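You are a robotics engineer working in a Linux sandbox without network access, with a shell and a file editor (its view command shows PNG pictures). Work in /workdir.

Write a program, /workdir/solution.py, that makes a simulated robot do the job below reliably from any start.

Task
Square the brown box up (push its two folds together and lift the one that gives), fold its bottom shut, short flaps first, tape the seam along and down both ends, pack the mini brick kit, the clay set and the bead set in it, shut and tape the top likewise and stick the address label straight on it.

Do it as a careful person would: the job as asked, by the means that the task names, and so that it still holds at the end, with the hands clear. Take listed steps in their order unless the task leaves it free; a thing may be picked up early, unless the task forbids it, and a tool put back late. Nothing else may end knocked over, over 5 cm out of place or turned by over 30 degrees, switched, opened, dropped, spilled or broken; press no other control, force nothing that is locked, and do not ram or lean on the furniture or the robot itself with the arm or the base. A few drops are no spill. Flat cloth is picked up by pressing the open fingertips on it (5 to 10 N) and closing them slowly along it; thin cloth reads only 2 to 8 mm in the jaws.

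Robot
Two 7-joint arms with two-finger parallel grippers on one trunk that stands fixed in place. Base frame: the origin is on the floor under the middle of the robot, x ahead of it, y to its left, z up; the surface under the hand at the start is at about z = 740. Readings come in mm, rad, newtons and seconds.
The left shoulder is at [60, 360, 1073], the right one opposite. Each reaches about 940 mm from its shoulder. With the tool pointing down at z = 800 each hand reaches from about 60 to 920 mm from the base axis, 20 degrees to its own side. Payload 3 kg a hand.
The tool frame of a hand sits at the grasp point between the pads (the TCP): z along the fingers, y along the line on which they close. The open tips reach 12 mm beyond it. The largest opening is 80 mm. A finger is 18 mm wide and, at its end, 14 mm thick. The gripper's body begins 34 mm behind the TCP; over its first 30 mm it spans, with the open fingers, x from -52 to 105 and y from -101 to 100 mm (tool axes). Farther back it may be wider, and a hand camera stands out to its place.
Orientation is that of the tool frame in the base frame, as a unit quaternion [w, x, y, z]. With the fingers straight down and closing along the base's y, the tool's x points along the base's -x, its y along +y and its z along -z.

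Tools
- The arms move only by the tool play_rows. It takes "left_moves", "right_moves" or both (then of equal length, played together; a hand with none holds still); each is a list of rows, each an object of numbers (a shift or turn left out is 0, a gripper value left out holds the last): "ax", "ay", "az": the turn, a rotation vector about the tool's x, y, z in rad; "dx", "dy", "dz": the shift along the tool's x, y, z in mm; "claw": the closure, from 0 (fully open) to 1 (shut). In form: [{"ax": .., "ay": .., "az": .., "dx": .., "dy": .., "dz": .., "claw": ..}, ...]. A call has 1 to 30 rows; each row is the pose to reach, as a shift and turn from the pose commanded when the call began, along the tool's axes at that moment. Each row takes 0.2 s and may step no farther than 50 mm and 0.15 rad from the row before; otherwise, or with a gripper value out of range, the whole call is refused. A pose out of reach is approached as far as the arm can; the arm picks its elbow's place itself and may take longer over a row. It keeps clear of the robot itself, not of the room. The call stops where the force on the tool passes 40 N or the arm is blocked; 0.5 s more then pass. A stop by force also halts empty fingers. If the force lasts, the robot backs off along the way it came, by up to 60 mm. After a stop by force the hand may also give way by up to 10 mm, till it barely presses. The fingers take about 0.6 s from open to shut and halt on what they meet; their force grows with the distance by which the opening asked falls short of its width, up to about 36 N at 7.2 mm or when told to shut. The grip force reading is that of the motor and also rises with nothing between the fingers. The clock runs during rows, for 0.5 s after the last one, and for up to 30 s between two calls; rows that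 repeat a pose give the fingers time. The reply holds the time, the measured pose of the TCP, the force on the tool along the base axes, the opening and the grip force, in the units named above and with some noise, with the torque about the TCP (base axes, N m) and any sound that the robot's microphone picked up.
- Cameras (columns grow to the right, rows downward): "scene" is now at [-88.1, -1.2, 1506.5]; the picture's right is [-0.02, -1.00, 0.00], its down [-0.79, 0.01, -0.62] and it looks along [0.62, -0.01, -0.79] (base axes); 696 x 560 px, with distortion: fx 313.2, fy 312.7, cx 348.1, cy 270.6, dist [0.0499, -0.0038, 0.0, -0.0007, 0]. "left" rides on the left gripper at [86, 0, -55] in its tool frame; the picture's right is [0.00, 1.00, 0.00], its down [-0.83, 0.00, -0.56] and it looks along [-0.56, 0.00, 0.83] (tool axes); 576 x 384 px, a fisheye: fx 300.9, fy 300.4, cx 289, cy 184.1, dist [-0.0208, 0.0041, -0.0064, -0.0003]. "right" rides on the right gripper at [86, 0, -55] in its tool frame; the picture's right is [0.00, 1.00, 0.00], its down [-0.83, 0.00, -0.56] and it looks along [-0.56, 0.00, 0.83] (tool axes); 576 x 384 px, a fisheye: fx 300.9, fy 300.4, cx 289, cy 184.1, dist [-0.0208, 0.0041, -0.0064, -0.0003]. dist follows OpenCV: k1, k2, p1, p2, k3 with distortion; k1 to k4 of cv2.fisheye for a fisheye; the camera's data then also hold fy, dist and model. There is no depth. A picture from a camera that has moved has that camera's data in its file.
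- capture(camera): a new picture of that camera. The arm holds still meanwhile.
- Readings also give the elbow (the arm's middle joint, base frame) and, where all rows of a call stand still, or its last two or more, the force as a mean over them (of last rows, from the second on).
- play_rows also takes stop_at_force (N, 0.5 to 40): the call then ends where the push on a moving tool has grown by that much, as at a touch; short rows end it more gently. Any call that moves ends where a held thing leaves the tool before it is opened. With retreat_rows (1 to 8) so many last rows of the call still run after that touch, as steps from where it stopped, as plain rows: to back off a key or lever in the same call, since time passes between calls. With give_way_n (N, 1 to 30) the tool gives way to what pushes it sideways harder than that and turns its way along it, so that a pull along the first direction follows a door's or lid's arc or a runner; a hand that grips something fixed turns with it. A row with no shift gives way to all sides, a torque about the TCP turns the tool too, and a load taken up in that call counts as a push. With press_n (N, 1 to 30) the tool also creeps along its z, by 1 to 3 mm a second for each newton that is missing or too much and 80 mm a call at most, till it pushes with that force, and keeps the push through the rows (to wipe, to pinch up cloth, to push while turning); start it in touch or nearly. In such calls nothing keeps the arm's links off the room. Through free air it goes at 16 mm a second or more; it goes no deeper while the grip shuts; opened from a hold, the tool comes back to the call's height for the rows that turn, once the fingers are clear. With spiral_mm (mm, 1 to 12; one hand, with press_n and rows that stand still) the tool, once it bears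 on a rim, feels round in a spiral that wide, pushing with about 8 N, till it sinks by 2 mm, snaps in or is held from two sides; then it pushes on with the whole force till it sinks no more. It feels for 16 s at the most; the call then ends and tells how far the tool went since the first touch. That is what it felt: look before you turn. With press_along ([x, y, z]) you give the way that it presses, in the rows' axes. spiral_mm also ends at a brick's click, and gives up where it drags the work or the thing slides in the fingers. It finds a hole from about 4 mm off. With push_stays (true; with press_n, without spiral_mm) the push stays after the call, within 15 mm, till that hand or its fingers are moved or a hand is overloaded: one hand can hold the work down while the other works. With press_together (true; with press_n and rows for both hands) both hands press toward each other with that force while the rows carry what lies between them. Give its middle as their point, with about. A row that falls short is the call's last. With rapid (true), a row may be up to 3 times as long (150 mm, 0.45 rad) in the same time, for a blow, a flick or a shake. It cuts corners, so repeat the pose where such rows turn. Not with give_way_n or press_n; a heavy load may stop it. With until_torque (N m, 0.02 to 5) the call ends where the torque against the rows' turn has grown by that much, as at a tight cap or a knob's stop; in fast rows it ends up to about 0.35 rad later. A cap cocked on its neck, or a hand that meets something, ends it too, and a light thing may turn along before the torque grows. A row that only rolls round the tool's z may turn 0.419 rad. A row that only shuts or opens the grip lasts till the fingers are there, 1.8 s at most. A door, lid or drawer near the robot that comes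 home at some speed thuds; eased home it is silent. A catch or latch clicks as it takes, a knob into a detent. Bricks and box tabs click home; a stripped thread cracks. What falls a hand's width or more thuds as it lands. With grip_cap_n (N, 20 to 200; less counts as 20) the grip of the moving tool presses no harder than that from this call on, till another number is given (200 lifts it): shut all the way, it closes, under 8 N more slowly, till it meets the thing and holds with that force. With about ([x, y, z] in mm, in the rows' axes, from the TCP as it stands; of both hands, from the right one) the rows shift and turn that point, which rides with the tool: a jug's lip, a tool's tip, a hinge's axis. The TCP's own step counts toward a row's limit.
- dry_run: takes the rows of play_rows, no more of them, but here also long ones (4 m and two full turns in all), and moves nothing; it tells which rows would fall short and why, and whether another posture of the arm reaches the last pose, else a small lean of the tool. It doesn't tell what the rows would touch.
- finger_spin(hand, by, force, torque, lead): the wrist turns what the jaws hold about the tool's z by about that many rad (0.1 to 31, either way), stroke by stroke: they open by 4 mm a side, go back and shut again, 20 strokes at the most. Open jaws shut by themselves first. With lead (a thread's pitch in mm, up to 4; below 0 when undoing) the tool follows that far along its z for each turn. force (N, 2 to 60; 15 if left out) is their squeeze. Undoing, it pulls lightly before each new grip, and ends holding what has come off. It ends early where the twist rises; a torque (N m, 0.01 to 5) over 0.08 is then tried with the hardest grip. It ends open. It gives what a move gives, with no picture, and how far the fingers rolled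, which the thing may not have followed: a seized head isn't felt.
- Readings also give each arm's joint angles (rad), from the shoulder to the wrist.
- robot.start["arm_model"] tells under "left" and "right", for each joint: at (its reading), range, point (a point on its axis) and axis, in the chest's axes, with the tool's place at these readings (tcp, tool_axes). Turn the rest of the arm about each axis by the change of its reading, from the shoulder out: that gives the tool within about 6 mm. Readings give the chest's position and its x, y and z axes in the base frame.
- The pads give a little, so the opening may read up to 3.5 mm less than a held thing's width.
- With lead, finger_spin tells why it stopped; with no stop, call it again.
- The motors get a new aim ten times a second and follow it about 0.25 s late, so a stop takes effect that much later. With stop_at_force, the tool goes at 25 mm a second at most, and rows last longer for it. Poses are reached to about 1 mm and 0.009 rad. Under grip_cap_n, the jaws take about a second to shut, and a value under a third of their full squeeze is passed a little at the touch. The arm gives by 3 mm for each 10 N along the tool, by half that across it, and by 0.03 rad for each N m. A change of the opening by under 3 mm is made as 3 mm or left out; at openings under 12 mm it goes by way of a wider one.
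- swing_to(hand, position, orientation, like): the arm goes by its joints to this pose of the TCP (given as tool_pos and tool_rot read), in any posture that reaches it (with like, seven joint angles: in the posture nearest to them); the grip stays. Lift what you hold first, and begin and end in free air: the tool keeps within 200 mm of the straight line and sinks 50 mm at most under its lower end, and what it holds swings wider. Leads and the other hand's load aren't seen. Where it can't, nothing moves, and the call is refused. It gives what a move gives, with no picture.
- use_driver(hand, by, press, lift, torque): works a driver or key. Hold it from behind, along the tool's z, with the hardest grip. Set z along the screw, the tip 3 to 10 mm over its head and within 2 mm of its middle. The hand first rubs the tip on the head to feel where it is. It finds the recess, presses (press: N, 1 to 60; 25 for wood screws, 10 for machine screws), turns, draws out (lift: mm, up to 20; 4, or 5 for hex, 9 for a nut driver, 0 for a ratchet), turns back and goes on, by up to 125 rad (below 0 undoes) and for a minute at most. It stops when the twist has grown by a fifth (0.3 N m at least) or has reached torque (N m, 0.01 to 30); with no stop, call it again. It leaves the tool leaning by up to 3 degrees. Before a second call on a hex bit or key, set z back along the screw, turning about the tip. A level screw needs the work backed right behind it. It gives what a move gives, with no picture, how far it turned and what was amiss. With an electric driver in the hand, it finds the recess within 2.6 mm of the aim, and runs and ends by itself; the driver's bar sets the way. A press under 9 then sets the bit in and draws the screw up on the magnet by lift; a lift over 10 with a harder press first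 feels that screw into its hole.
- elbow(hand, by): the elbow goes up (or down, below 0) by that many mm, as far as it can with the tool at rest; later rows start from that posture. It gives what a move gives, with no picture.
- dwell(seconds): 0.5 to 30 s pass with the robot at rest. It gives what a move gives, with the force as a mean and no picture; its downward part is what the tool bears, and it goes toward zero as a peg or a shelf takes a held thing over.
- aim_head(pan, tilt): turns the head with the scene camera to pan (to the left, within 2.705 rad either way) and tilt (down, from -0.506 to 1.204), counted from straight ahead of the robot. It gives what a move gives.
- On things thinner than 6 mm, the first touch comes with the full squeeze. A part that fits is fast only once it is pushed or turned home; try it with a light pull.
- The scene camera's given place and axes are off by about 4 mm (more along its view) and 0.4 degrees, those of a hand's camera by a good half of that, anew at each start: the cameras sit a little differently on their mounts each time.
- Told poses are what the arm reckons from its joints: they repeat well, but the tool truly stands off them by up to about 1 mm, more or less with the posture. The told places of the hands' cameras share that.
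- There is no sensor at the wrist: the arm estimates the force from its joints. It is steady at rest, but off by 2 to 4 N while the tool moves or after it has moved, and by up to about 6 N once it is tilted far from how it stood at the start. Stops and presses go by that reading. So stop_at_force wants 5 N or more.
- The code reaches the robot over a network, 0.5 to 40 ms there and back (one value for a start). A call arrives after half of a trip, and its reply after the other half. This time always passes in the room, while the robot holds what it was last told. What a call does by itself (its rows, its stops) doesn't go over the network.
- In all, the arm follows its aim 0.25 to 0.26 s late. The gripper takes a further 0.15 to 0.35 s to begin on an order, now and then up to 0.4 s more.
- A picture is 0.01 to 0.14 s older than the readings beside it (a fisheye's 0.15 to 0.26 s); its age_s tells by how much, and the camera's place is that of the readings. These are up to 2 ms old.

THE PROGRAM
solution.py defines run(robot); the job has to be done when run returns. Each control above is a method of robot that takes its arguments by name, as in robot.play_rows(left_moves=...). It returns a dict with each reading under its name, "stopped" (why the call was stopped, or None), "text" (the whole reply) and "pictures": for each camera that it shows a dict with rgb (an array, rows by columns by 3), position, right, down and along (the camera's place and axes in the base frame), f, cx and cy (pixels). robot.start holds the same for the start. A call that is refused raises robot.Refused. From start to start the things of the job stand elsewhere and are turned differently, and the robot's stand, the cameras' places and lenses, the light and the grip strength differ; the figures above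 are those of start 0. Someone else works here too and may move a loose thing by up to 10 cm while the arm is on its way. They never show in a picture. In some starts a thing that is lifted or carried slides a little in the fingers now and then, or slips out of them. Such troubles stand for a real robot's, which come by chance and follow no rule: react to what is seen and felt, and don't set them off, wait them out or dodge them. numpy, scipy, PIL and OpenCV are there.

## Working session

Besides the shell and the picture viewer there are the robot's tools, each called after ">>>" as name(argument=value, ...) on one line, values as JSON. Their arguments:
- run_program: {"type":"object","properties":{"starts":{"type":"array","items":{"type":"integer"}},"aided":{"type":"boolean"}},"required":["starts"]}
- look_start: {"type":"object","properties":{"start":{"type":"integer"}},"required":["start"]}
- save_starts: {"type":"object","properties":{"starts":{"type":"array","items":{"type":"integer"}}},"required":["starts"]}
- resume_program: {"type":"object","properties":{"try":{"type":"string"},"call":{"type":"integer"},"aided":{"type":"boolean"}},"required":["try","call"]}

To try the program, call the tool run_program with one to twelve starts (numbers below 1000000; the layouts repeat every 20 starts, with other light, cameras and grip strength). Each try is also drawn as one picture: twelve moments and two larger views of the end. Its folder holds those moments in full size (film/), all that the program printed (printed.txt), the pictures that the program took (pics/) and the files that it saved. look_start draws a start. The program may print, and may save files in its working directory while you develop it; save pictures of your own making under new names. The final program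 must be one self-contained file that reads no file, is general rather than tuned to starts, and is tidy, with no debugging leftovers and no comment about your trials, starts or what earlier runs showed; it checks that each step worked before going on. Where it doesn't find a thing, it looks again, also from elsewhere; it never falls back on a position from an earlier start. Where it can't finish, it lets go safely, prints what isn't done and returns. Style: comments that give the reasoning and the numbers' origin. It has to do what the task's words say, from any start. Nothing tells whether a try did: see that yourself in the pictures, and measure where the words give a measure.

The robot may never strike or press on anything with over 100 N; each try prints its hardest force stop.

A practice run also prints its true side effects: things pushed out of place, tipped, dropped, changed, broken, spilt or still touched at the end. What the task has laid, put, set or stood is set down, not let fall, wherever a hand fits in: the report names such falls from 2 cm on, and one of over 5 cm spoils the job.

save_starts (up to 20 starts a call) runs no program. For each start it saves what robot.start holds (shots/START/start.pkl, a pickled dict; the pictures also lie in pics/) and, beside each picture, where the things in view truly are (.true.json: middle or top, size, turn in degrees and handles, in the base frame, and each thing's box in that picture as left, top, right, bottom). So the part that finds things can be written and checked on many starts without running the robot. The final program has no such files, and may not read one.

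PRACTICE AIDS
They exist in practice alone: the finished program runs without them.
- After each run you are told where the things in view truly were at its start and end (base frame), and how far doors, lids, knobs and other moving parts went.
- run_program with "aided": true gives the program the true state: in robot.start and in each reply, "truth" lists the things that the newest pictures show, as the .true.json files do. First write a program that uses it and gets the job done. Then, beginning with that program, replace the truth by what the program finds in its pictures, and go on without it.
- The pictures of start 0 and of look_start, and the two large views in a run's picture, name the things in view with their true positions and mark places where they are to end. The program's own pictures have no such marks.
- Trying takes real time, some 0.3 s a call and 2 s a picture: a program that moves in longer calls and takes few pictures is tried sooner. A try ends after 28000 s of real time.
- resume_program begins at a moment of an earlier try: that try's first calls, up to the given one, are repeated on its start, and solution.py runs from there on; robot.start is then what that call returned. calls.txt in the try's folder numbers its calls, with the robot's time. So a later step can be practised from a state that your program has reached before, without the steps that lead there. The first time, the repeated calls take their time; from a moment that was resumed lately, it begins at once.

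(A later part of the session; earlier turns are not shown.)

```bash
cd /workdir && cat src/6_rig.py src/7_plan.py
```

```text
# ---------------------------------------------------------------------------------- the robot
class Stopped(Trouble):
    """The robot ended a move early."""


class Rig:
    """The robot, commanded in poses of the base frame."""

    TRAVEL = 1130  # hands cross the table and change posture this high, 110 mm over the standing box

    def __init__(self, robot):
        self.robot, self.reply = robot, robot.start
        self.arms = {hand: Arm(robot.start, hand) for hand in HANDS}
        self.aim = {hand: self.pose(hand) for hand in HANDS}
        self.first = {hand: self.joints(hand)[0] for hand in HANDS}
        self.casts = {}   # each camera's picture of the table's grey
        self.shifts = {}  # corrections to the cameras' told places
        self.sounds = ""

    def call(self, control, **arguments):
        self.reply = getattr(self.robot, control)(**arguments)
        self.sounds += "".join(line for line in self.reply["text"].splitlines() if line.startswith("heard"))
        return self.reply

    def pose(self, hand):
        w, x, y, z = self.reply[hand + "_tool_rot"]
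        return np.array(self.reply[hand + "_tool_pos"]), Rotation.from_quat([x, y, z, w]).as_matrix()

    def joints(self, hand):
        return np.array([self.reply[hand + "_joint angles"]])

    def force(self, hand):
        return np.array(self.reply[hand + "_ft_force"])

    def torque(self, hand):
        return np.array(self.reply[hand + "_wrist_torque"])

    def opening(self, hand):
        return self.reply[hand + "_grip_width"]

    def rows(self, hand, poses, claw=None):
        """Poses as the robot takes them: shifts and turns from the hand's aim."""
        origin, axes = self.aim[hand]
        return [dict(zip(("dx", "dy", "dz", "ax", "ay", "az", "claw"),
                         map(float, [*axes.T @ (p - origin), *rotvec(axes.T @ R), *[claw] * (claw is not None)])))
                for p, R in poses]

    def move(self, paths, pace=45, claw=None, **options):
        """Plays {hand: [pose, ...]} at no more than `pace` mm a row (0.2 s).  `claw` may differ by hand."""
        claws = claw if isinstance(claw, dict) else dict.fromkeys(HANDS, claw)
        steps = subdivide({hand: [self.aim[hand], *path] for hand, path in paths.items()}, pace, 0.14)
        for first in range(1, max(map(len, steps.values())), 30):
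            batch = {hand: poses[first:first + 30] for hand, poses in steps.items()}
            reply = self.call("play_rows", **{hand + "_moves": self.rows(hand, poses, claws[hand])
                                              for hand, poses in batch.items()}, **options)
            self.aim.update({hand: poses[-1] for hand, poses in batch.items()})
            if reply["stopped"] or "out of reach" in reply["text"]:
                self.aim.update({hand: self.pose(hand) for hand in (HANDS if reply["stopped"] else batch)})
                raise Stopped(reply["stopped"] or "a pose was out of reach")

    def go(self, poses, pace=45, claw=None):
        self.move({hand: [pose] for hand, pose in poses.items()}, pace, claw)

    def grip(self, hand, claw, force=200):
        self.move({hand: [self.aim[hand]] * 2}, claw=claw, grip_cap_n=force)

    def feel(self, poses, push, goal, depths):
        """Goes to poses(depth), depth by depth, till push() has grown by `goal`.  Gives that depth, or None."""
        before = push()
        for depth in depths:
            self.go(poses(depth))
            if push() - before >= goal:
                return depth
        return None

    # ------------------------------------------------------------------------------ postures
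    def overhead(self, hand, pose, height=TRAVEL):
        """A pose raised to the travelling height, and drawn in where the arm could not reach it there."""
        position, R = raised(pose, height)
        reach = position - R[:, 2] * 250 - self.arms[hand].points[1]  # from the shoulder to the wrist, 740 mm at the most
        spare = math.sqrt(max(720 ** 2 - reach[2] ** 2, 0)) / norm(reach[:2])
        return position + vec(*reach[:2], 0) * min(spare - 1, 0), R

    def scores(self, paths, entering, staying):
        """The ease of playing paths side by side, for each left posture with each right one; and those postures.

        A hand that is `entering` comes to its path from above, as it stands (None) or after a swing.  One
        that is `staying` goes on from where it is.  Any other is free to choose its posture later.
        """
        steps = subdivide({hand: [self.aim[hand] if hand in staying else self.overhead(hand, path[0]), *path]
                           for hand, path in paths.items()}, 40, 0.14)
        lead = subdivide({hand: [self.aim[hand], steps[hand][0]] for hand in entering}, 40, 0.14)
        count, waiting = max(map(len, steps.values())), max(map(len, lead.values()), default=0)
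        eases, postures, hopeful, balls = {}, {}, {}, {}
        for hand, arm in self.arms.items():
            now = self.joints(hand)
            ease, starts, trail = vec(0.5), [None], np.tile(now, (count, 1, 1))
            if hand in staying:
                ease, trail = arm.follow(now, steps[hand])
                ease = vec(0.5) if entering else ease  # it has no choice, so it is only in the other's way
            elif hand in entering:
                lead_ease, way = arm.follow(now, lead[hand])
                starts = np.vstack([way[-1], arm.postures(steps[hand][0])])
                ease, trail = arm.follow(starts, steps[hand])
                ease[0] = min(ease[0], lead_ease[0])
                # A swing takes time and is less foreseeable, so it has to be clearly better.
                ease[1:] -= np.clip(ease[1:], 0, 0.5) * (0.4 + 0.03 * np.abs(starts[1:] - now).sum(1))
                starts = [None, *starts[1:]]
            elif hand in paths:
                starts = np.vstack([now, arm.postures(steps[hand][0])])
                ease, trail = arm.follow(starts, steps[hand])
            if isinstance(paths, Laden):
                ease = np.minimum(ease, np.maximum(arm.elbow_room(trail[::2]), 0.01))
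            if isinstance(paths, Among) and hand in paths:
                ease = np.minimum(ease, np.maximum(arm.wrist_room(trail, paths.obstacles), -0.1))
            trail = np.concatenate([np.tile(now, (waiting, len(ease), 1)), trail])
            if hand in entering:
                trail[:waiting, 0] = way[:, 0]
            hopeful[hand] = ease > min(ease.max(), 0) - 0.05
            centres, radii = arm.balls(trail[::2, hopeful[hand]].reshape(-1, 7))
            eases[hand], postures[hand] = ease, starts
            balls[hand] = centres.reshape(-1, hopeful[hand].sum(), len(radii), 3), radii
        score = np.minimum.outer(eases["left"], eases["right"])
        if entering or staying or len(paths) == 2:
            room = np.full(score.shape, -9.0)  # the robot stops by itself where these balls come within 30 mm
            room[np.ix_(hopeful["left"], hopeful["right"])] = (gaps(balls["left"], balls["right"]) - 30) / 100
            score = np.minimum(score, room)
        return score + 1e-3 * np.add.outer(eases["left"], eases["right"]), postures

    def choices(self, paths, entering=(), staying=()):
        """Ways to play paths, the best first: (ease, {hand: posture to swing to beforehand, or None}).

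        `paths` may be a list of such, which the left hand plays from one posture while the right one changes its own.
        """
        first, *others = paths if isinstance(paths, list) else [paths]
        score, postures = self.scores(first, entering, staying)
        for other in others:
            score = np.minimum(score, self.scores(other, entering, staying)[0].max(1, keepdims=True))
        order = np.dstack(np.unravel_index(np.argsort(-score, axis=None), score.shape))[0]
        return [(score[i, j], {"left": postures["left"][i], "right": postures["right"][j]}) for i, j in order]

    def swing(self, hand, pose, posture):
        x, y, z, w = map(float, Rotation.from_matrix(pose[1]).as_quat())
        reply = self.call("swing_to", hand=hand, position=pose[0].tolist(), orientation=[w, x, y, z],
                          like=posture.tolist())
        self.aim[hand] = self.pose(hand) if reply["stopped"] else pose
        if reply["stopped"]:
            raise Stopped(reply["stopped"])

    def jams(self, paths):
        """The hands whose arms the robot itself foresees getting stuck on these paths, which the model here can miss."""
        for shift, swing in ((45, 0.15), (70, 0.22), (100, 0.3), (180, 0.6), (400, 1.2)):
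            steps = subdivide({hand: [self.aim[hand], *path] for hand, path in paths.items()}, shift, swing)
            if max(map(len, steps.values())) <= 31:
                break
        text = self.robot.dry_run(**{hand + "_moves": self.rows(hand, poses[1:31]) for hand, poses in steps.items()})["text"]
        if len(paths) == 2 and "meet the other arm" in text:
            return HANDS
        return [hand for hand in paths if re.search(hand + r" hand would fall short[^\n]*at its end", text)]

    def enter(self, paths, claw=None, hands=HANDS, staying=()):
        """Brings the hands over the starts of their paths, in postures from which these can be played."""
        ahead = paths[0] if isinstance(paths, list) else paths
        above = {hand: self.overhead(hand, ahead[hand][0]) for hand in hands if hand in ahead}
        self.rise(above)
        refused, jamming = [], []

        def untried(postures):
            """No swing that was refused, and not the same postures as when the arms would have jammed."""
            def alike(hand, q):
                return np.abs((self.joints(hand) if postures[hand] is None else postures[hand]) - q).max() < 0.3

            return not (any(postures[hand] is not None and alike(hand, q) for hand, q in refused)
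                        or any(all(alike(hand, q) for hand, q in stuck.items()) for stuck in jamming))

        for attempt in range(9):
            ease, postures = next((option for option in self.choices(paths, above, staying) if untried(option[1])), (-1, {}))
            try:
                if attempt == 0 and ease < 0 or attempt == 4:
                    self.untangle(above)
                    refused = []
                elif ease > -0.15:
                    swings = [hand for hand in above if postures[hand] is not None]
                    if len(swings) < len(above):
                        self.go({hand: pose for hand, pose in above.items() if hand not in swings}, claw=claw)
                    for hand in swings:
                        refused.append((hand, postures[hand]))
                        self.swing(hand, above[hand], postures[hand])
                        refused.pop()
                    if swings and claw is not None:
                        self.go(above, claw=claw)
                    stuck = {hand: self.joints(hand) for hand in self.jams({hand: ahead[hand] for hand in (*above, *staying)})
                             if hand in above}
                    if not stuck or len(jamming) > 2:
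                        return
                    jamming.append(stuck)
            except (Stopped, self.robot.Refused):
                continue
        if not jamming:
            raise Trouble("the arms find no posture for the next step")

    def ways_up(self, hand):
        """Other ways up than the straight one: out from the shoulder, for an arm that is folded tight, and tipping."""
        low, (position, R) = raised(self.aim[hand], 950), self.overhead(hand, self.aim[hand], 1040)
        out = unit((position - self.arms[hand].points[1]) * (1, 1, 0))
        tips = [np.eye(3)] + [turn(heading(yaw), 30) for yaw in range(0, 360, 60)]
        return [[shifted(low, out * far / 2), (position + out * far, tip @ R)] for tip in tips for far in (0, 80, 160)]

    def rise(self, hands):
        """Lifts the hands to the travelling height; less where the arms would jam, but clear of the standing box."""
        if all(self.aim[hand][0][2] > self.TRAVEL - 1 for hand in hands):
            return
        for height in (self.TRAVEL, 1080, 1040, 1000):
            paths = {hand: [raised(self.aim[hand], 950), self.overhead(hand, self.aim[hand], height)] for hand in hands}
            if self.choices(paths, staying=hands)[0][0] > 0:
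                break
        with contextlib.suppress(Stopped):
            self.move(paths)
        for hand in hands:
            if self.aim[hand][0][2] < 980:
                ways = self.ways_up(hand)
                self.move({hand: next((way for way in ways if not self.jams({hand: way})), ways[0])})

    def untangle(self, hands):
        """Takes the hands out to their own sides, with the elbows up as the robot started.

        The robot refuses a swing for which it finds no way; from another place it mostly finds one.
        """
        self.rise(hands)
        for hand in hands:
            side = vec(470, SIDES[hand] * 330 - 100, self.TRAVEL)
            for via in (side, side + (90, 0, 60), side + (0, SIDES[hand] * 150, 120), None):
                try:
                    self.swing(hand, (side, lean(X)), self.first[hand])
                    break
                except (Stopped, self.robot.Refused):
                    if via is not None:
                        with contextlib.suppress(Stopped):
                            self.go({hand: (via, self.aim[hand][1])})

    # ------------------------------------------------------------------------------ cameras
    def look(self, *cameras):
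        """New views.  The robot's own parts are masked out of them."""
        views = []
        for camera in cameras:
            picture = self.robot.capture(camera=camera)["pictures"][camera]
            balls = [(vec(60, y, 780), 110) for y in (360, -360)]  # the arms' feet
            for hand, arm in self.arms.items():
                if hand != camera:
                    centres, radii = arm.balls(self.joints(hand))
                    balls += zip(centres[0], radii + 14)
                (tcp, R), half = self.pose(hand), self.opening(hand) / 2
                balls += [(tcp + R @ (0, side * (half + y), z), radius) for side in (1, -1)
                          for y, z, radius in ((7, 4, 17), (13, -12, 19), (17, -27, 21))]
                balls += [(tcp + R @ (0, y, -63), 40) for y in range(-90, 91, 20)]
            views.append(View(picture, balls, self.casts.get(camera), self.shifts.get(camera, 0.0)))
            self.casts.setdefault(camera, views[-1].grey)
        return views


# ---------------------------------------------------------------------------------- the plan
def sweep(paths, opening=60):
    """The points that the hands pass through on {hand: [pose, ...]}, as far as they are low enough to meet anything."""
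    points = np.vstack([swept(path, hand_points(opening)) for path in paths.values()])
    return points[points[:, 2] < TABLE + 285]


class Planner:
    """Chooses where on the table each stage is done, by the room there and by what the arms can do."""

    ROOM = 5      # the least distance planned from anything; the cameras err by 2 to 3 mm
    EASY = 0.12   # rad from the joints' limits that is good enough
    GUN_POINTS = (np.vstack(GUN_BODY) - GUN_GRIP) @ GUN_GRASP[1]  # the held gun, in tool axes

    def __init__(self, rig, edge, gun, fixed, loose):
        self.rig, self.edge, self.gun, self.fixed, self.loose = rig, edge, gun, fixed, loose

    def inside(self, points):
        """How far points lie in from the table's near edge."""
        return (points - self.edge[0])[..., :2] @ self.edge[1][:2]

    def ease(self, *stages):
        """The ease of the hardest of these paths; the rest are not played once one is hopeless."""
        worst = 0.5
        for paths in stages:
            worst = min(worst, self.rig.choices(paths)[0][0])
            if worst < 0:
                break
        return worst

    def pick(self, options, points, stages):
        """The first option that has room and is easy, else the easiest.

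        Those with sets in the way come later.  Where none has room, the roomiest that at worst brushes a thing will do.
        """
        fixed, loose, tight = Obstacles(self.fixed), Obstacles(self.loose), []

        def roomy():
            later = []
            for rank, option in enumerate(options):
                while later and later[0][0] < rank - 40:
                    yield later.pop(0)[1]
                swept_points = points(option)
                if swept_points[:, 2].min() < TABLE - 3:
                    continue
                spare = fixed.room(swept_points)
                if spare <= self.ROOM:
                    tight.append((-round(spare / 2), option))
                elif loose.room(swept_points) > self.ROOM:
                    yield option
                else:
                    later.append((rank, option))
            yield from (option for _, option in later)

        def easiest(candidates):
            best = (0.0, None)
            for tried, option in enumerate(itertools.islice(candidates, 90)):
                best = max(best, (self.ease(*stages(option)), option), key=lambda pair: pair[0])
                if best[0] >= (self.EASY if tried < 14 else self.EASY / 2):
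                    break
            return best[1]

        best = easiest(roomy())
        if best is None:
            best = easiest(option for lack, option in sorted(tight, key=lambda pair: pair[0]) if lack < 3)
        if best is None:
            raise Trouble("there is no place on the table where the arms can do the next step")
        return best

    @staticmethod
    def slide_points(place, goal):
        return np.vstack([filling(placed([FLAT], place + (goal - place) * share)) for share in (0.3, 0.6, 1)])

    @staticmethod
    def flat_points(place):
        return np.vstack([sweep(squaring(place), 48), filling(placed([FLAT], place)), sweep(first_hold(place), 30)])

    def flat_place(self, place):
        """Where the box can be squared: where it lies, or the shortest slide away."""
        shifts = sorted(itertools.product(range(-75, 76, 15), range(-90, 91, 15), range(-32, 33, 8)),
                        key=lambda s: math.hypot(s[0], s[1], 3 * s[2]))
        fixed = Obstacles(self.fixed)
        places = (place + shift for shift in shifts if not any(shift)
                  or self.inside(place + shift) > 110 and fixed.room(self.slide_points(place, place + shift)) > 3)
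        return self.pick(places, self.flat_points, lambda place: [squaring(place), first_hold(place)])

    def work_stages(self, box):
        """The hands' paths for shutting and taping a box where it stands."""
        box = box.with_flaps(0, -87 * (box.tilt == 0))
        return [shutting(box, self.gun.place), both(short_flaps(box, SHORT_TRACK))] + [both(splay(box))] * box.splayed

    def work_points(self, box):
        """What the hands, the gun and the box pass through meanwhile; the top's long flaps are bent out and right down."""
        (tape, flaps), *others = self.work_stages(box)
        shapes = [box.with_flaps(0, angle).room() for angle in ((-87, -112, -140) if box.tilt == 0 else (0,))]
        return np.vstack([sweep({"left": tape["left"]}), *map(sweep, [flaps, *others]), *shapes,
                          swept(gun_run(box)[:2], self.GUN_POINTS)])

    @staticmethod
    def carry_points(carry):
        return np.vstack([sweep(carry.whole(), 30), carry.goal.room()])

    def places(self, best, xs, ys, yaws):
        """Places on a grid, the nearest to `best` first; the box's seam has to be well over the table."""
        grid = [vec(*place) for place in itertools.product(xs, ys, yaws) if self.inside(place) > 88]
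        return sorted(grid, key=lambda place: norm((place - best) * (1, 0.5, 4)))

    def work_places(self, box, tilt):
        """The right arm gets its wrist round the gun only near the robot, with the box turned toward it."""
        others = Obstacles([thing for thing in self.fixed if thing is not self.gun])
        for place in self.places((430, -180, 68), range(400, 501, 10), range(-300, -59, 30), (54, 61, 68, 75)):
            shut = box.moved(place, tilt).with_flaps(90, 90)
            fetching = swept(gun_way(shut, self.gun.place), np.vstack([hand_points(64), self.GUN_POINTS]))
            if min(Obstacles([shut.obstacle()]).room(fetching), others.room(fetching),
                   others.room(sweep({"right": gun_run(shut)}))) > self.ROOM:
                yield place

    def to_bottom_work(self, box):
        """The carry that stands the lying box on its top flaps, where its bottom can be shut and taped."""
        def points(carry):
            return np.vstack([self.carry_points(carry), self.work_points(carry.goal), sweep(both(back(carry).arrive()), 30)])

        def back(carry):
            return Carry(carry.goal, carry.goal.moved(carry.goal.place, 90), 65)

        carries = (Carry(box, box.moved(place, 180), roll) for place in self.work_places(box, 180) for roll in (-25, -10))
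        return self.pick(carries, points, lambda carry: [both(back(carry).arrive()), carry.whole(), *self.work_stages(carry.goal)])

    def to_side(self, box):
        """The carry that lays it down again, squarely before the robot, where the next grip is easy."""
        def onward(carry):
            return Carry(carry.goal, carry.goal.moved(carry.goal.place, 0), 65)

        places = self.places((490, -170, 90), range(380, 581, 20), range(-320, -59, 20), (80, 90, 100, 110))
        return self.pick((Carry(box, box.moved(place, 90), 65) for place in places if self.inside(place) > 115),
                         lambda carry: np.vstack([self.carry_points(carry), self.carry_points(onward(carry))]),
                         lambda carry: [carry.whole(), onward(carry).whole()])

    def to_upright(self, box):
        places = [box.place] + self.places(box.place, range(380, 581, 20), range(-320, -59, 20), (80, 90, 100, 110))
        return self.pick((Carry(box, box.moved(place, 0), roll) for place in places for roll in (65, 75)),
                         self.carry_points, lambda carry: [carry.whole()])

    def top_work(self, box):
        """Where the upright box can be packed, shut and taped."""
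        return self.pick((box.moved(place) for place in self.work_places(box, 0)), self.work_points, self.work_stages)

    def can_shut(self, box):
        """Whether the box can be shut and taped where it stands; the arms allow only some 5 degrees either way."""
        return self.ease(self.work_stages(box)[0]) > -0.03 and Obstacles(self.fixed).room(self.work_points(box)) > -12

    def back_to_work(self, box):
        """The carry for a box that has been pushed off its work place."""
        carries = (Carry(box, box.moved(place), roll) for place in self.work_places(box, box.tilt) for roll in (0, 20, -20))
        return self.pick(carries, lambda carry: np.vstack([self.carry_points(carry), self.work_points(carry.goal)]),
                         lambda carry: [carry.whole(), *self.work_stages(carry.goal)])

    def in_the_way(self, thing, points, boxes):
        """Whether a set lies among the points, or so near to a box that it could not be picked up."""
        near = Obstacles(boxes)
        return min(Obstacles([thing]).room(points), near.room(filling(placed(thing.shape, thing.place))),
                   max(set_grasp(thing, thing.place, end, near)[1] for end in (1, -1))) < self.ROOM

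    def on_table(self, points):
        """The table is known to reach as far to the left as the things on it."""
        leftmost = max(thing.place[1] for thing in self.fixed + self.loose) + 40
        return self.inside(points).min() > 0 and points[:, 1].mean() < leftmost

    def aside(self, thing, points):
        """The nearest place for a set that is clear of the points, and from which it can be picked up again."""
        others, spare = Obstacles(self.fixed), Thing(thing.name, thing.colour, thing.shape)
        for shift in sorted(itertools.product(range(-240, 241, 20), range(-240, 241, 20), (0, -30, 30, -60, 60, 90)), key=norm):
            spare.place = thing.place + shift
            block = filling(placed(thing.shape, spare.place), 15)
            if self.on_table(block) and others.room(block) > 12 and Obstacles([spare]).room(points) > 18 \
                    and all(set_grasp(thing, spare.place, end, others)[1] >= self.ROOM for end in (1, -1)) \
                    and self.grasp(thing, spare.place, lambda grasp: [])[0] > self.EASY:
                return spare.place
        raise Trouble(f"there is no room to set the {thing.name} aside")

    def grasp(self, thing, place, onward):
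        """The best way to pick up a set at `place` and follow onward(grasp): (score, hand, grasp, paths).

        The score is below 0 where the hand has no room or the arm no posture.
        """
        others, options = Obstacles(self.fixed), []
        for hand, end in itertools.product(HANDS, (1, -1)):
            grasp, room = set_grasp(thing, place, end, others)
            pose = grasp_at(place, grasp)
            path = [pose, raised(pose, 1010), *onward(grasp)]
            paths = Among(others, alone(hand, path + [self.rig.overhead(hand, path[-1])]))
            options.append((min(self.ease(paths), 0.3, 0.3 * room / self.ROOM), hand, grasp, paths))
        return max(options, key=lambda option: option[0])

    def freer_place(self, thing, onward):
        """The nearest place, a straight slide away, where a set can be picked up with ease; or None."""
        others, shoulders = Obstacles(self.fixed), [arm.points[1][:2] for arm in self.rig.arms.values()]

        def block(place):
            return filling(placed(thing.shape, place), 15)

        least = min(others.room(block(thing.place)), self.ROOM) - 1
        for shift in sorted(itertools.product(range(-160, 161, 20), range(-160, 161, 20), [0]), key=norm)[5:]:
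            place = thing.place + shift
            if cdist([place[:2]], shoulders).min() < 780 and self.on_table(block(place)) \
                    and all(others.room(block(between)) > least for between in np.linspace(thing.place, place, 9)) \
                    and max(set_grasp(thing, place, end, others)[1] for end in (1, -1)) >= self.ROOM \
                    and self.grasp(thing, place, onward)[0] > self.EASY:
                return place
        return None

    def dragging(self, thing, goal, hand, *spot):
        poses = [on_set(thing, place, *spot) for place in (thing.place, goal)]
        return Among(Obstacles(self.fixed), alone(hand, [shifted(poses[0], Z * 90), *poses, shifted(poses[1], Z * 90)]))

    def fingertips(self, thing, goal):
        """How a hand can bear on a set all the way to `goal`: (hand, along, orientation).  Leaning, it reaches farther."""
        end, yaws = SETS[thing.name][1] / 2 - 10, sorted(range(-160, 181, 20), key=abs)
        options = ((hand, along, lean(-heading(yaw), -tip)) for along in (0, end, -end) for yaw in yaws
                   for tip in (2, 20, 40) for hand in HANDS)
        return self.pick(options, lambda option: sweep(self.dragging(thing, goal, *option), 8),
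                         lambda option: [self.dragging(thing, goal, *option)])
```

```bash
cd /workdir && sed -n 1,400p src/8_job.py
```

```text
# ---------------------------------------------------------------------------------- the job
GIVE = 0.62   # mm by which the two hands together give way to each newton between them
GENTLE = 24   # N of grip for the sets, whose card gives from about 35 N on


class Job:
    """The steps of the task.  Each looks again before it touches, and checks what it has done."""

    def __init__(self, robot):
        self.rig = Rig(robot)
        self.flat = FlatBox()
        self.sets = [set_of(name) for name in SETS]  # those that are not packed yet
        self.gun = Thing("tape gun", "red", GUN_RED, GUN_BODY)
        self.label, self.leaflet = Label(), Leaflet()
        self.box = self.edge = None
        self.gun_home = None  # where the gun belongs, while it is away from there
        self.unloaded = {}  # each hand's force reading in free air
        self.held = {}      # for a hand that holds something: the way back to that thing's place

    @property
    def fixed(self):
        return [thing for thing in (self.gun, self.label, self.leaflet) if thing.place is not None]

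    @property
    def box_thing(self):
        return self.box.obstacle() if self.box else self.flat

    @property
    def plan(self):
        return Planner(self.rig, self.edge, self.gun, self.fixed, self.sets)

    def plan_for(self, thing, boxes=()):
        """A planner for handling one thing, to which all others are fixed."""
        others = [other for other in [*self.sets, *self.fixed, self.box_thing, *boxes] if other is not thing]
        return Planner(self.rig, self.edge, self.gun, others, [thing])

    # ------------------------------------------------------------------------------ looking
    def home(self, *hands, shift=(0, 0, 0)):
        self.rig.enter({hand: [shifted(HOME[hand], shift)] for hand in hands or HANDS}, claw=0)

    def search(self, things):
        """Looks for the things from above, and from other places till they are all found.  Gives the last views."""
        for shift in ((0, 0, 0), (-90, 70, 40), (90, -70, 40), (0, -260, 0), (0, 220, 0)):
            self.home(shift=shift)
            views = self.rig.look("scene", *HANDS)
            things = [thing for thing in things if not thing.find(views)]
            if not set(things) - {self.leaflet}:
                return views
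        raise Trouble(f"the {things[0].name} was not found")

    def survey(self):
        """Finds everything.  The far scene camera errs by up to 20 mm, so it is first made to agree with the hands'."""
        self.rig.call("aim_head", pan=-0.25, tilt=0.95)
        scene, *near = self.search([self.flat])
        places = [self.flat.place for views in ([scene], near) if self.flat.find(views)]
        if len(places) == 2:
            self.rig.shifts["scene"] = self.rig.shifts.get("scene", 0.0) + (places[1] - places[0]) * (1, 1, 0)
        self.edge = table_edge(self.search([self.flat, *self.sets, self.gun, self.label, self.leaflet])[0])

    def still_there(self, thing, *cameras):
        """Looks from close by.  Tells whether the thing is near enough to where it was for the hands to go on."""
        before = thing.place
        if not thing.find(self.rig.look(*cameras)):
            self.search([thing])
            return False
        return apart(thing.place, before) < 18

    def see_box(self, *expected, loose=5.0):
        """Measures the box from above, with a hand's camera on either side of it.  It is like one of the `expected`.

        The true box matches by 0.7 or more, unless the light is poor; then the best of three looks has to do.
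        """
        expected, best = expected or [self.box], (None, 0.5)
        offsets = sorted(itertools.product(range(-100, 101, 50), range(-100, 101, 50), [0]), key=norm)
        for shift in ((0, 0, 0), (-60, 50, 50), (60, -50, 50)):
            self.rig.enter({hand: [shifted(vantage(expected[0].place, hand), shift)] for hand in HANDS}, claw=0)
            views = self.rig.look("scene", *HANDS)
            for offset in offsets:
                fits = [box.moved(box.place + offset).refit(views, 30 if any(offset) else 8, loose) for box in expected]
                best = max(best, *fits, key=lambda pair: pair[1])
                if best[1] > 0.68:
                    break
            if best[1] > 0.68:
                break
        if best[0] is None:
            raise Trouble("the box does not stand as it should")
        self.box = best[0]
        self.follow_sets(views)

    def follow_sets(self, views):
        """Notes where sets lie now that have been moved meanwhile, as far as they show beside the box."""
        for view in views:
            view.valid &= view.silhouette(self.box.parts()) == 0
        for thing in self.sets:
            before = thing.place
            if thing.find(views) and not 14 < norm((thing.place - before)[:2]) < 130:
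                thing.place = before

    def box_stayed(self):
        """A look from where the hands are.  That sees too little to measure by, but shows if the box was moved."""
        box, match = self.box.refit(self.rig.look("scene", *HANDS), 15)
        return match > 0.4 and apart(box.place, self.box.place) < 14

    # ------------------------------------------------------------------------------ the sets
    def take(self, thing, onward):
        """Picks a set up with the hand that can also follow onward(grasp).  Gives the hand and its grasp."""
        rig, (width, height), bumped = self.rig, SETS[thing.name][2:], False
        plan = self.plan_for(thing)
        for _ in range(7):
            score, hand, grasp, paths = plan.grasp(thing, thing.place, onward)
            goal, bumped = plan.freer_place(thing, onward) if score < 0 or bumped else None, False
            if goal is not None:
                self.drag(thing, goal)
                continue
            rig.enter(paths, claw=1 - (width + 14) / 80)
            try:
                if not self.close_in(thing, hand, grasp):
                    continue
                pose = grasp_at(thing.place, grasp)
                rig.move({hand: [raised(pose, TABLE + 56), pose]}, stop_at_force=12)
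                rig.grip(hand, 1, GENTLE)
                rig.go({hand: shifted(pose, Z * 30)}, 10)
                if height - 6 < rig.opening(hand) < width + 6:  # after a fall it may lie on its side
                    self.held[hand] = [raised(pose, 1010), pose]
                    return hand, grasp
                if rig.opening(hand) > 8:
                    rig.go({hand: pose}, 10)
                    self.let_go(hand, 14)
            except Stopped:
                bumped = rig.opening(hand) > width + 6
            rig.go({hand: shifted(rig.aim[hand], Z * 75)})
            self.search([thing])
        raise Trouble(f"the {thing.name} could not be picked up")

    def drag(self, thing, goal):
        """Slides a set that is hemmed in or too far off, under the fingertips of one hand."""
        rig, plan = self.rig, self.plan_for(thing)
        hand, *spot = plan.fingertips(thing, goal)

        def over(height, place=None):
            return {hand: shifted(on_set(thing, thing.place if place is None else place, *spot), Z * height)}

        rig.enter(plan.dragging(thing, goal, hand, *spot), 0.9)
        rig.go(over(90))
        if not self.still_there(thing, "scene", hand):
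            return
        rig.go(over(10), 25)
        height = rig.feel(over, lambda: rig.force(hand)[2], 6, np.arange(4, -8, -1.5))
        if height is not None:
            rig.go(over(height, goal), 8)
            thing.place = goal
        rig.go(over(90), 25)
        self.search([thing])

    def close_in(self, thing, hand, grasp):
        """Comes down on a set, looking till just before the fingers reach it.  Tells whether it stayed in its place."""
        for height, cameras, options in ((120, ("scene", hand), {}), (62, (hand,), {"stop_at_force": 12})):
            self.rig.move({hand: [peering(grasp_at(thing.place, grasp), height)]}, **options)
            if not self.still_there(thing, *cameras):
                return False
        return True

    def let_go(self, hand, room):
        """Opens the fingers by `room` mm."""
        self.rig.grip(hand, max(0, 1 - (self.rig.opening(hand) + room) / 80), GENTLE)
        self.held.pop(hand, None)

    def check_grip(self, hand, thing):
        """Fingers that have lost their load shut all the way."""
        if self.rig.opening(hand) < 8:
            del self.held[hand]
            raise Trouble(f"the {thing.name} slipped out of the fingers")

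    def put_back(self, hand, room):
        """Takes what a hand holds back the way it came, from the nearest pose of that way on."""
        way = self.held[hand]
        nearest = np.argmin([norm(position - self.rig.aim[hand][0]) for position, _ in way])
        if way[nearest:-3]:
            self.rig.move({hand: way[nearest:-3]}, 35)
        self.set_down(hand, way[-3:], room)

    def put_here(self, hand, room):
        """Lowers what a hand holds till it meets something, and lets go."""
        position, R = self.rig.aim[hand]
        with contextlib.suppress(Stopped):
            self.rig.move({hand: [(vec(position[0], position[1], TABLE + 15), R)]}, stop_at_force=8)
        self.let_go(hand, room)

    def set_down(self, hand, way, room):
        """Carries what a hand holds along a way that ends on the table, and lets go when the table bears it."""
        rig, pose = self.rig, way[-1]
        way = way[:-1] + [shifted(pose, Z * 16)]
        level = [raised(rig.aim[hand], way[0][0][2]), raised(way[0], rig.aim[hand][0][2])]
        box = Obstacles([self.box_thing])
        if rig.choices(Among(box, {hand: level + way + [pose]}), staying=[hand])[0][0] < 0.03:
            rig.enter(Among(box, {hand: way + [pose]}))
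            level = []
        rig.move({hand: level + way[:1]}, 35)
        rig.move({hand: way[1:]}, 20)
        rig.feel(lambda height: {hand: shifted(pose, Z * height)}, lambda: rig.force(hand)[2], 5, (13, 10, 7, 4, 2, 0, -2, -4))
        self.let_go(hand, room)
        rig.go({hand: shifted(pose, Z * 100)}, 30)

    def make_room(self, points, *coming):
        """Sets aside the sets that lie among the points, or that a box in a coming place would hem in."""
        boxes = [box.obstacle() for box in coming]
        for thing in self.sets:
            if self.plan.in_the_way(thing, points, boxes):
                place = self.plan_for(thing, boxes).aside(thing, points)
                hand, grasp = self.take(thing, lambda grasp: [grasp_at(place, grasp)])
                self.set_down(hand, [raised(grasp_at(place, grasp), 875), grasp_at(place, grasp)], 14)
                thing.place = place

    def splay(self):
        """Bends the long flaps right out, as the gripper's body is wider than the box."""
        rig = self.rig
        self.make_room(self.plan.work_points(self.box), self.box.with_flaps(0, -87))
        self.approach(lambda: both(splay(self.box)), 0.5)
        poses = splay(self.box)
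        rig.move(both(poses[:3]), 25)
        rig.move(both(poses[3:]), 7)
        self.box = self.box.with_flaps(0, -87)

    def pack_set(self):
        rig, thing = self.rig, self.sets[0]
        self.see_box()

        def lowered(grasp, height):
            """The hand over the box, turned whichever way round is nearer to how it picks the set up."""
            return min((into_box(self.box, thing.name, grasp, end, height) for end in (1, -1)),
                       key=lambda pose: round(-pose[1][:, 0] @ grasp_at(thing.place, grasp)[1][:, 0], 1))

        hand, grasp = self.take(thing, lambda grasp: [lowered(grasp, 190), lowered(grasp, 0)])

        def over(height):
            return {hand: lowered(grasp, height)}

        try:
            rig.move({hand: [raised(rig.aim[hand], 1010), raised(over(0)[hand], 1010)]}, 35)
            seen, match = self.box.refit(rig.look("scene", hand), 15)
            if match > 0.55 and apart(seen.place, self.box.place) > 12:  # it was brushed while the set was fetched
                self.box = seen
            rig.go(over(75), 25)
            self.check_grip(hand, thing)
            rig.move(both([over(21)]), stop_at_force=10)
            rig.feel(over, lambda: rig.force(hand)[2], 5, (17, 13, 9, 6, 3, 1, -1, -3, -5))
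            self.let_go(hand, 9)
        except Trouble:  # a set that slips out over the box may well have fallen into its place
            rig.call("dwell", seconds=1)
            if rig.opening(hand) > 8:
                raise
            self.held.pop(hand, None)
            rig.move({hand: [raised(rig.aim[hand], 1010), raised(over(0)[hand], 1010)]})
        rig.go(over(110), 25)
        if not self.box.holds(thing, rig.look(hand)):
            raise Trouble(f"the {thing.name} is not seen in the box")
        self.sets.remove(thing)

    # ------------------------------------------------------------------------------ squaring
    def slide(self, goal):
        """Slides the flat box under the fingertips of both hands."""
        rig, place = self.rig, self.flat.place
        rig.enter(both([on_flat(place, 100), on_flat(place, 0), on_flat(goal, 0)]), claw=0.2)
        rig.go(on_flat(place, 100))
        if not self.still_there(self.flat, "scene", *HANDS):
            return
        place = self.flat.place
        rig.go(on_flat(place, 12), 30)
        height = rig.feel(lambda height: on_flat(place, height), lambda: min(rig.force(hand)[2] for hand in HANDS),
                          7, np.arange(6, -9, -1.5))
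        if height is not None:
            rig.move(both([on_flat(place + (goal - place) * share, height) for share in (0.25, 0.5, 0.75, 1)]), 8)
            self.flat.place = goal
        rig.go(on_flat(self.flat.place, 100), 25)
        self.still_there(self.flat, "scene", *HANDS)

    def reach_folds(self):
        """Brings the hands over the two folds, after making room for them."""
        for _ in range(6):
            place = self.plan.flat_place(self.flat.place)
            self.make_room(np.vstack([Planner.flat_points(place), Planner.slide_points(self.flat.place, place)]))
            if norm(place - self.flat.place) > 1:
                self.slide(place)
                continue
            self.rig.enter(squaring(place), claw=0.4)
            self.rig.go(folds(place, squeeze=-16, height=100))
            if self.still_there(self.flat, "scene", *HANDS):
                return
        raise Trouble("there is no room to square the box")

    def squeeze(self, u):
        """The force with which the hands press toward each other."""
        return (self.rig.force("left") - self.rig.force("right")) @ u / 2

    def open_up(self):
        """Pushes the folds together and lifts the right one, till the box stands open."""
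        rig, place = self.rig, self.flat.place
        u, level = heading(place[2]), 0.0

        def hands(angle, overlap, height=0.0):
            return folds(place, angle, overlap, level + height)

        def span():
            return (rig.pose("left")[0] - rig.pose("right")[0]) @ u

        # The crease is only 3.5 mm over the table, so the table's own height is felt first.
        rig.move(both([hands(FLAT_ANGLE, -20, height) for height in (25, 6)]), 25)
        rig.feel(lambda height: {"left": hands(FLAT_ANGLE, -20, height)["left"]}, lambda: rig.force("left")[2], 5,
                 np.arange(2.5, -6, -1.5))
        level = rig.pose("left")[0][2] + 0.8 - hands(FLAT_ANGLE, -20)["left"][0][2]
        for force in (28, 33, 37):
            rig.go(hands(FLAT_ANGLE, -16), 3)
            free = self.squeeze(u)
            overlap = rig.feel(lambda overlap: hands(FLAT_ANGLE, overlap), lambda: self.squeeze(u), 8, np.arange(-2, 21, 3.0))
            if overlap is None:
                raise Trouble("the hands did not meet the box's folds")
            touch = overlap - GIVE * (self.squeeze(u) - free)
            rig.go(hands(7, touch + GIVE * 10), 6)
            shut = span()
            rig.go(hands(7, touch + GIVE * force), 4)  # the walls part at 13 to 24 N
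            rig.move(both([hands(14, touch + GIVE * 17), hands(21, touch + GIVE * 10)]), 7)
            if shut - span() > 7.5:  # the hands come 10 mm nearer on a box that opens, 5 mm on one that only tilts
                break
            rig.move(both([hands(7, touch + 3), hands(FLAT_ANGLE, touch + 3, 2)]), 8)
        else:
            raise Trouble("the box's folds did not give")
        rig.move(both([hands(angle, touch + np.interp(angle, (21, 45), (6, 1.5))) for angle in range(25, 91, 5)]), 10)

    def set_creases(self):
        """Shears the box well past square, so that its creases spring back to square and no farther."""
        rig, box = self.rig, opened(self.flat.place)
        rig.go({"right": overfold(box, -8)[0]}, 8)
        sunk = rig.feel(lambda sunk: {"right": overfold(box, sunk)[0]}, lambda: rig.force("right")[2], 8, np.arange(-4, 19, 2.0))
        rig.move({"left": stepping_back(rig.aim["left"], box)}, 35)
        slid = np.zeros(3)
        for pose in overfold(box, sunk or 0):
            rig.go({"right": shifted(pose, slid)}, 7)
            while rig.force("right")[2] > 17 and norm(slid) < 60:  # a box that slides instead of shearing stays too high
                slid += box.u * 6
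                rig.go({"right": shifted(pose, slid)}, 7)
        box = box.moved(box.place + slid)
        rig.call("dwell", seconds=6)
        way = overfold(box)
        rig.move({"right": way[::-1]}, 9)
        rig.move({"right": [shifted(way[0], Z * 10 - box.u * 12), shifted(way[0], Z * 130 - box.u * 30)]}, 25)
        self.see_box(box)

    # ------------------------------------------------------------------------------ turning the box
    def approach(self, paths, claw, prepare=tuple):
        """Brings the hands to the start of paths(), and again if the box is then seen to have been moved.

        prepare() may put hands over that start beforehand, in postures of its choice; it gives their names.
        """
        for last in (False, True):
            planned = paths()
            self.make_room(sweep(planned))
            staying = prepare()
            self.rig.enter(planned, claw, [hand for hand in HANDS if hand not in staying], staying)
            self.rig.go({hand: path[0] for hand, path in planned.items()})
            if last or self.box_stayed():
                return
            self.see_box()

    def carry(self, planned):
        """Takes the box by its end walls and sets it down as planned."""
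        rig = self.rig

        def renewed():
            return Carry(self.box, planned.goal, planned.roll)

        self.make_room(Planner.carry_points(planned))
        self.approach(lambda: renewed().whole(), Carry.CLAW)
        carry = renewed()
        rig.move(both(carry.arrive()), 25)
        gap = rig.feel(lambda gap: carry.hands(0, gap), lambda: self.squeeze(carry.box.u), 8, np.arange(4, -12, -1.5))
        if gap is None:
            raise Trouble("the hands did not meet the box's ends")
        way, arrived = carry.travel(gap), self.box.moved(carry.goal.place, carry.goal.tilt)
        try:
            rig.go(way[0], 20)
            rig.move(both(way), 25)
        except Stopped:  # a fall would knock the box out of square, so it goes back the way it came
            done = np.argmin([norm(poses["left"][1] - rig.aim["left"][1]) for poses in way[:-1]])
            rig.move(both(way[done::-1] + [carry.hands(0, gap, 12)]), 15)
            self.land(carry, 0, gap)
            self.see_box(self.box, arrived)  # unless the stop loosened the hold, and it stayed behind
            raise
        self.land(carry, 1, gap)
        self.box = arrived
        self.see_box()

    def land(self, carry, share, gap):
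        """Lowers the box till the table bears it, and lets go."""
        rig = self.rig
        rise = rig.feel(lambda rise: carry.hands(share, gap, rise), lambda: sum(rig.force(hand)[2] for hand in HANDS),
                        6, np.arange(6, -9, -2.0))
        rise = (rise or 0) + 1
        rig.move(both([carry.hands(share, 3, rise), carry.hands(share, 12, rise)]), 4)
        rig.move(both(carry.leave(share)[1:]), 30)
```

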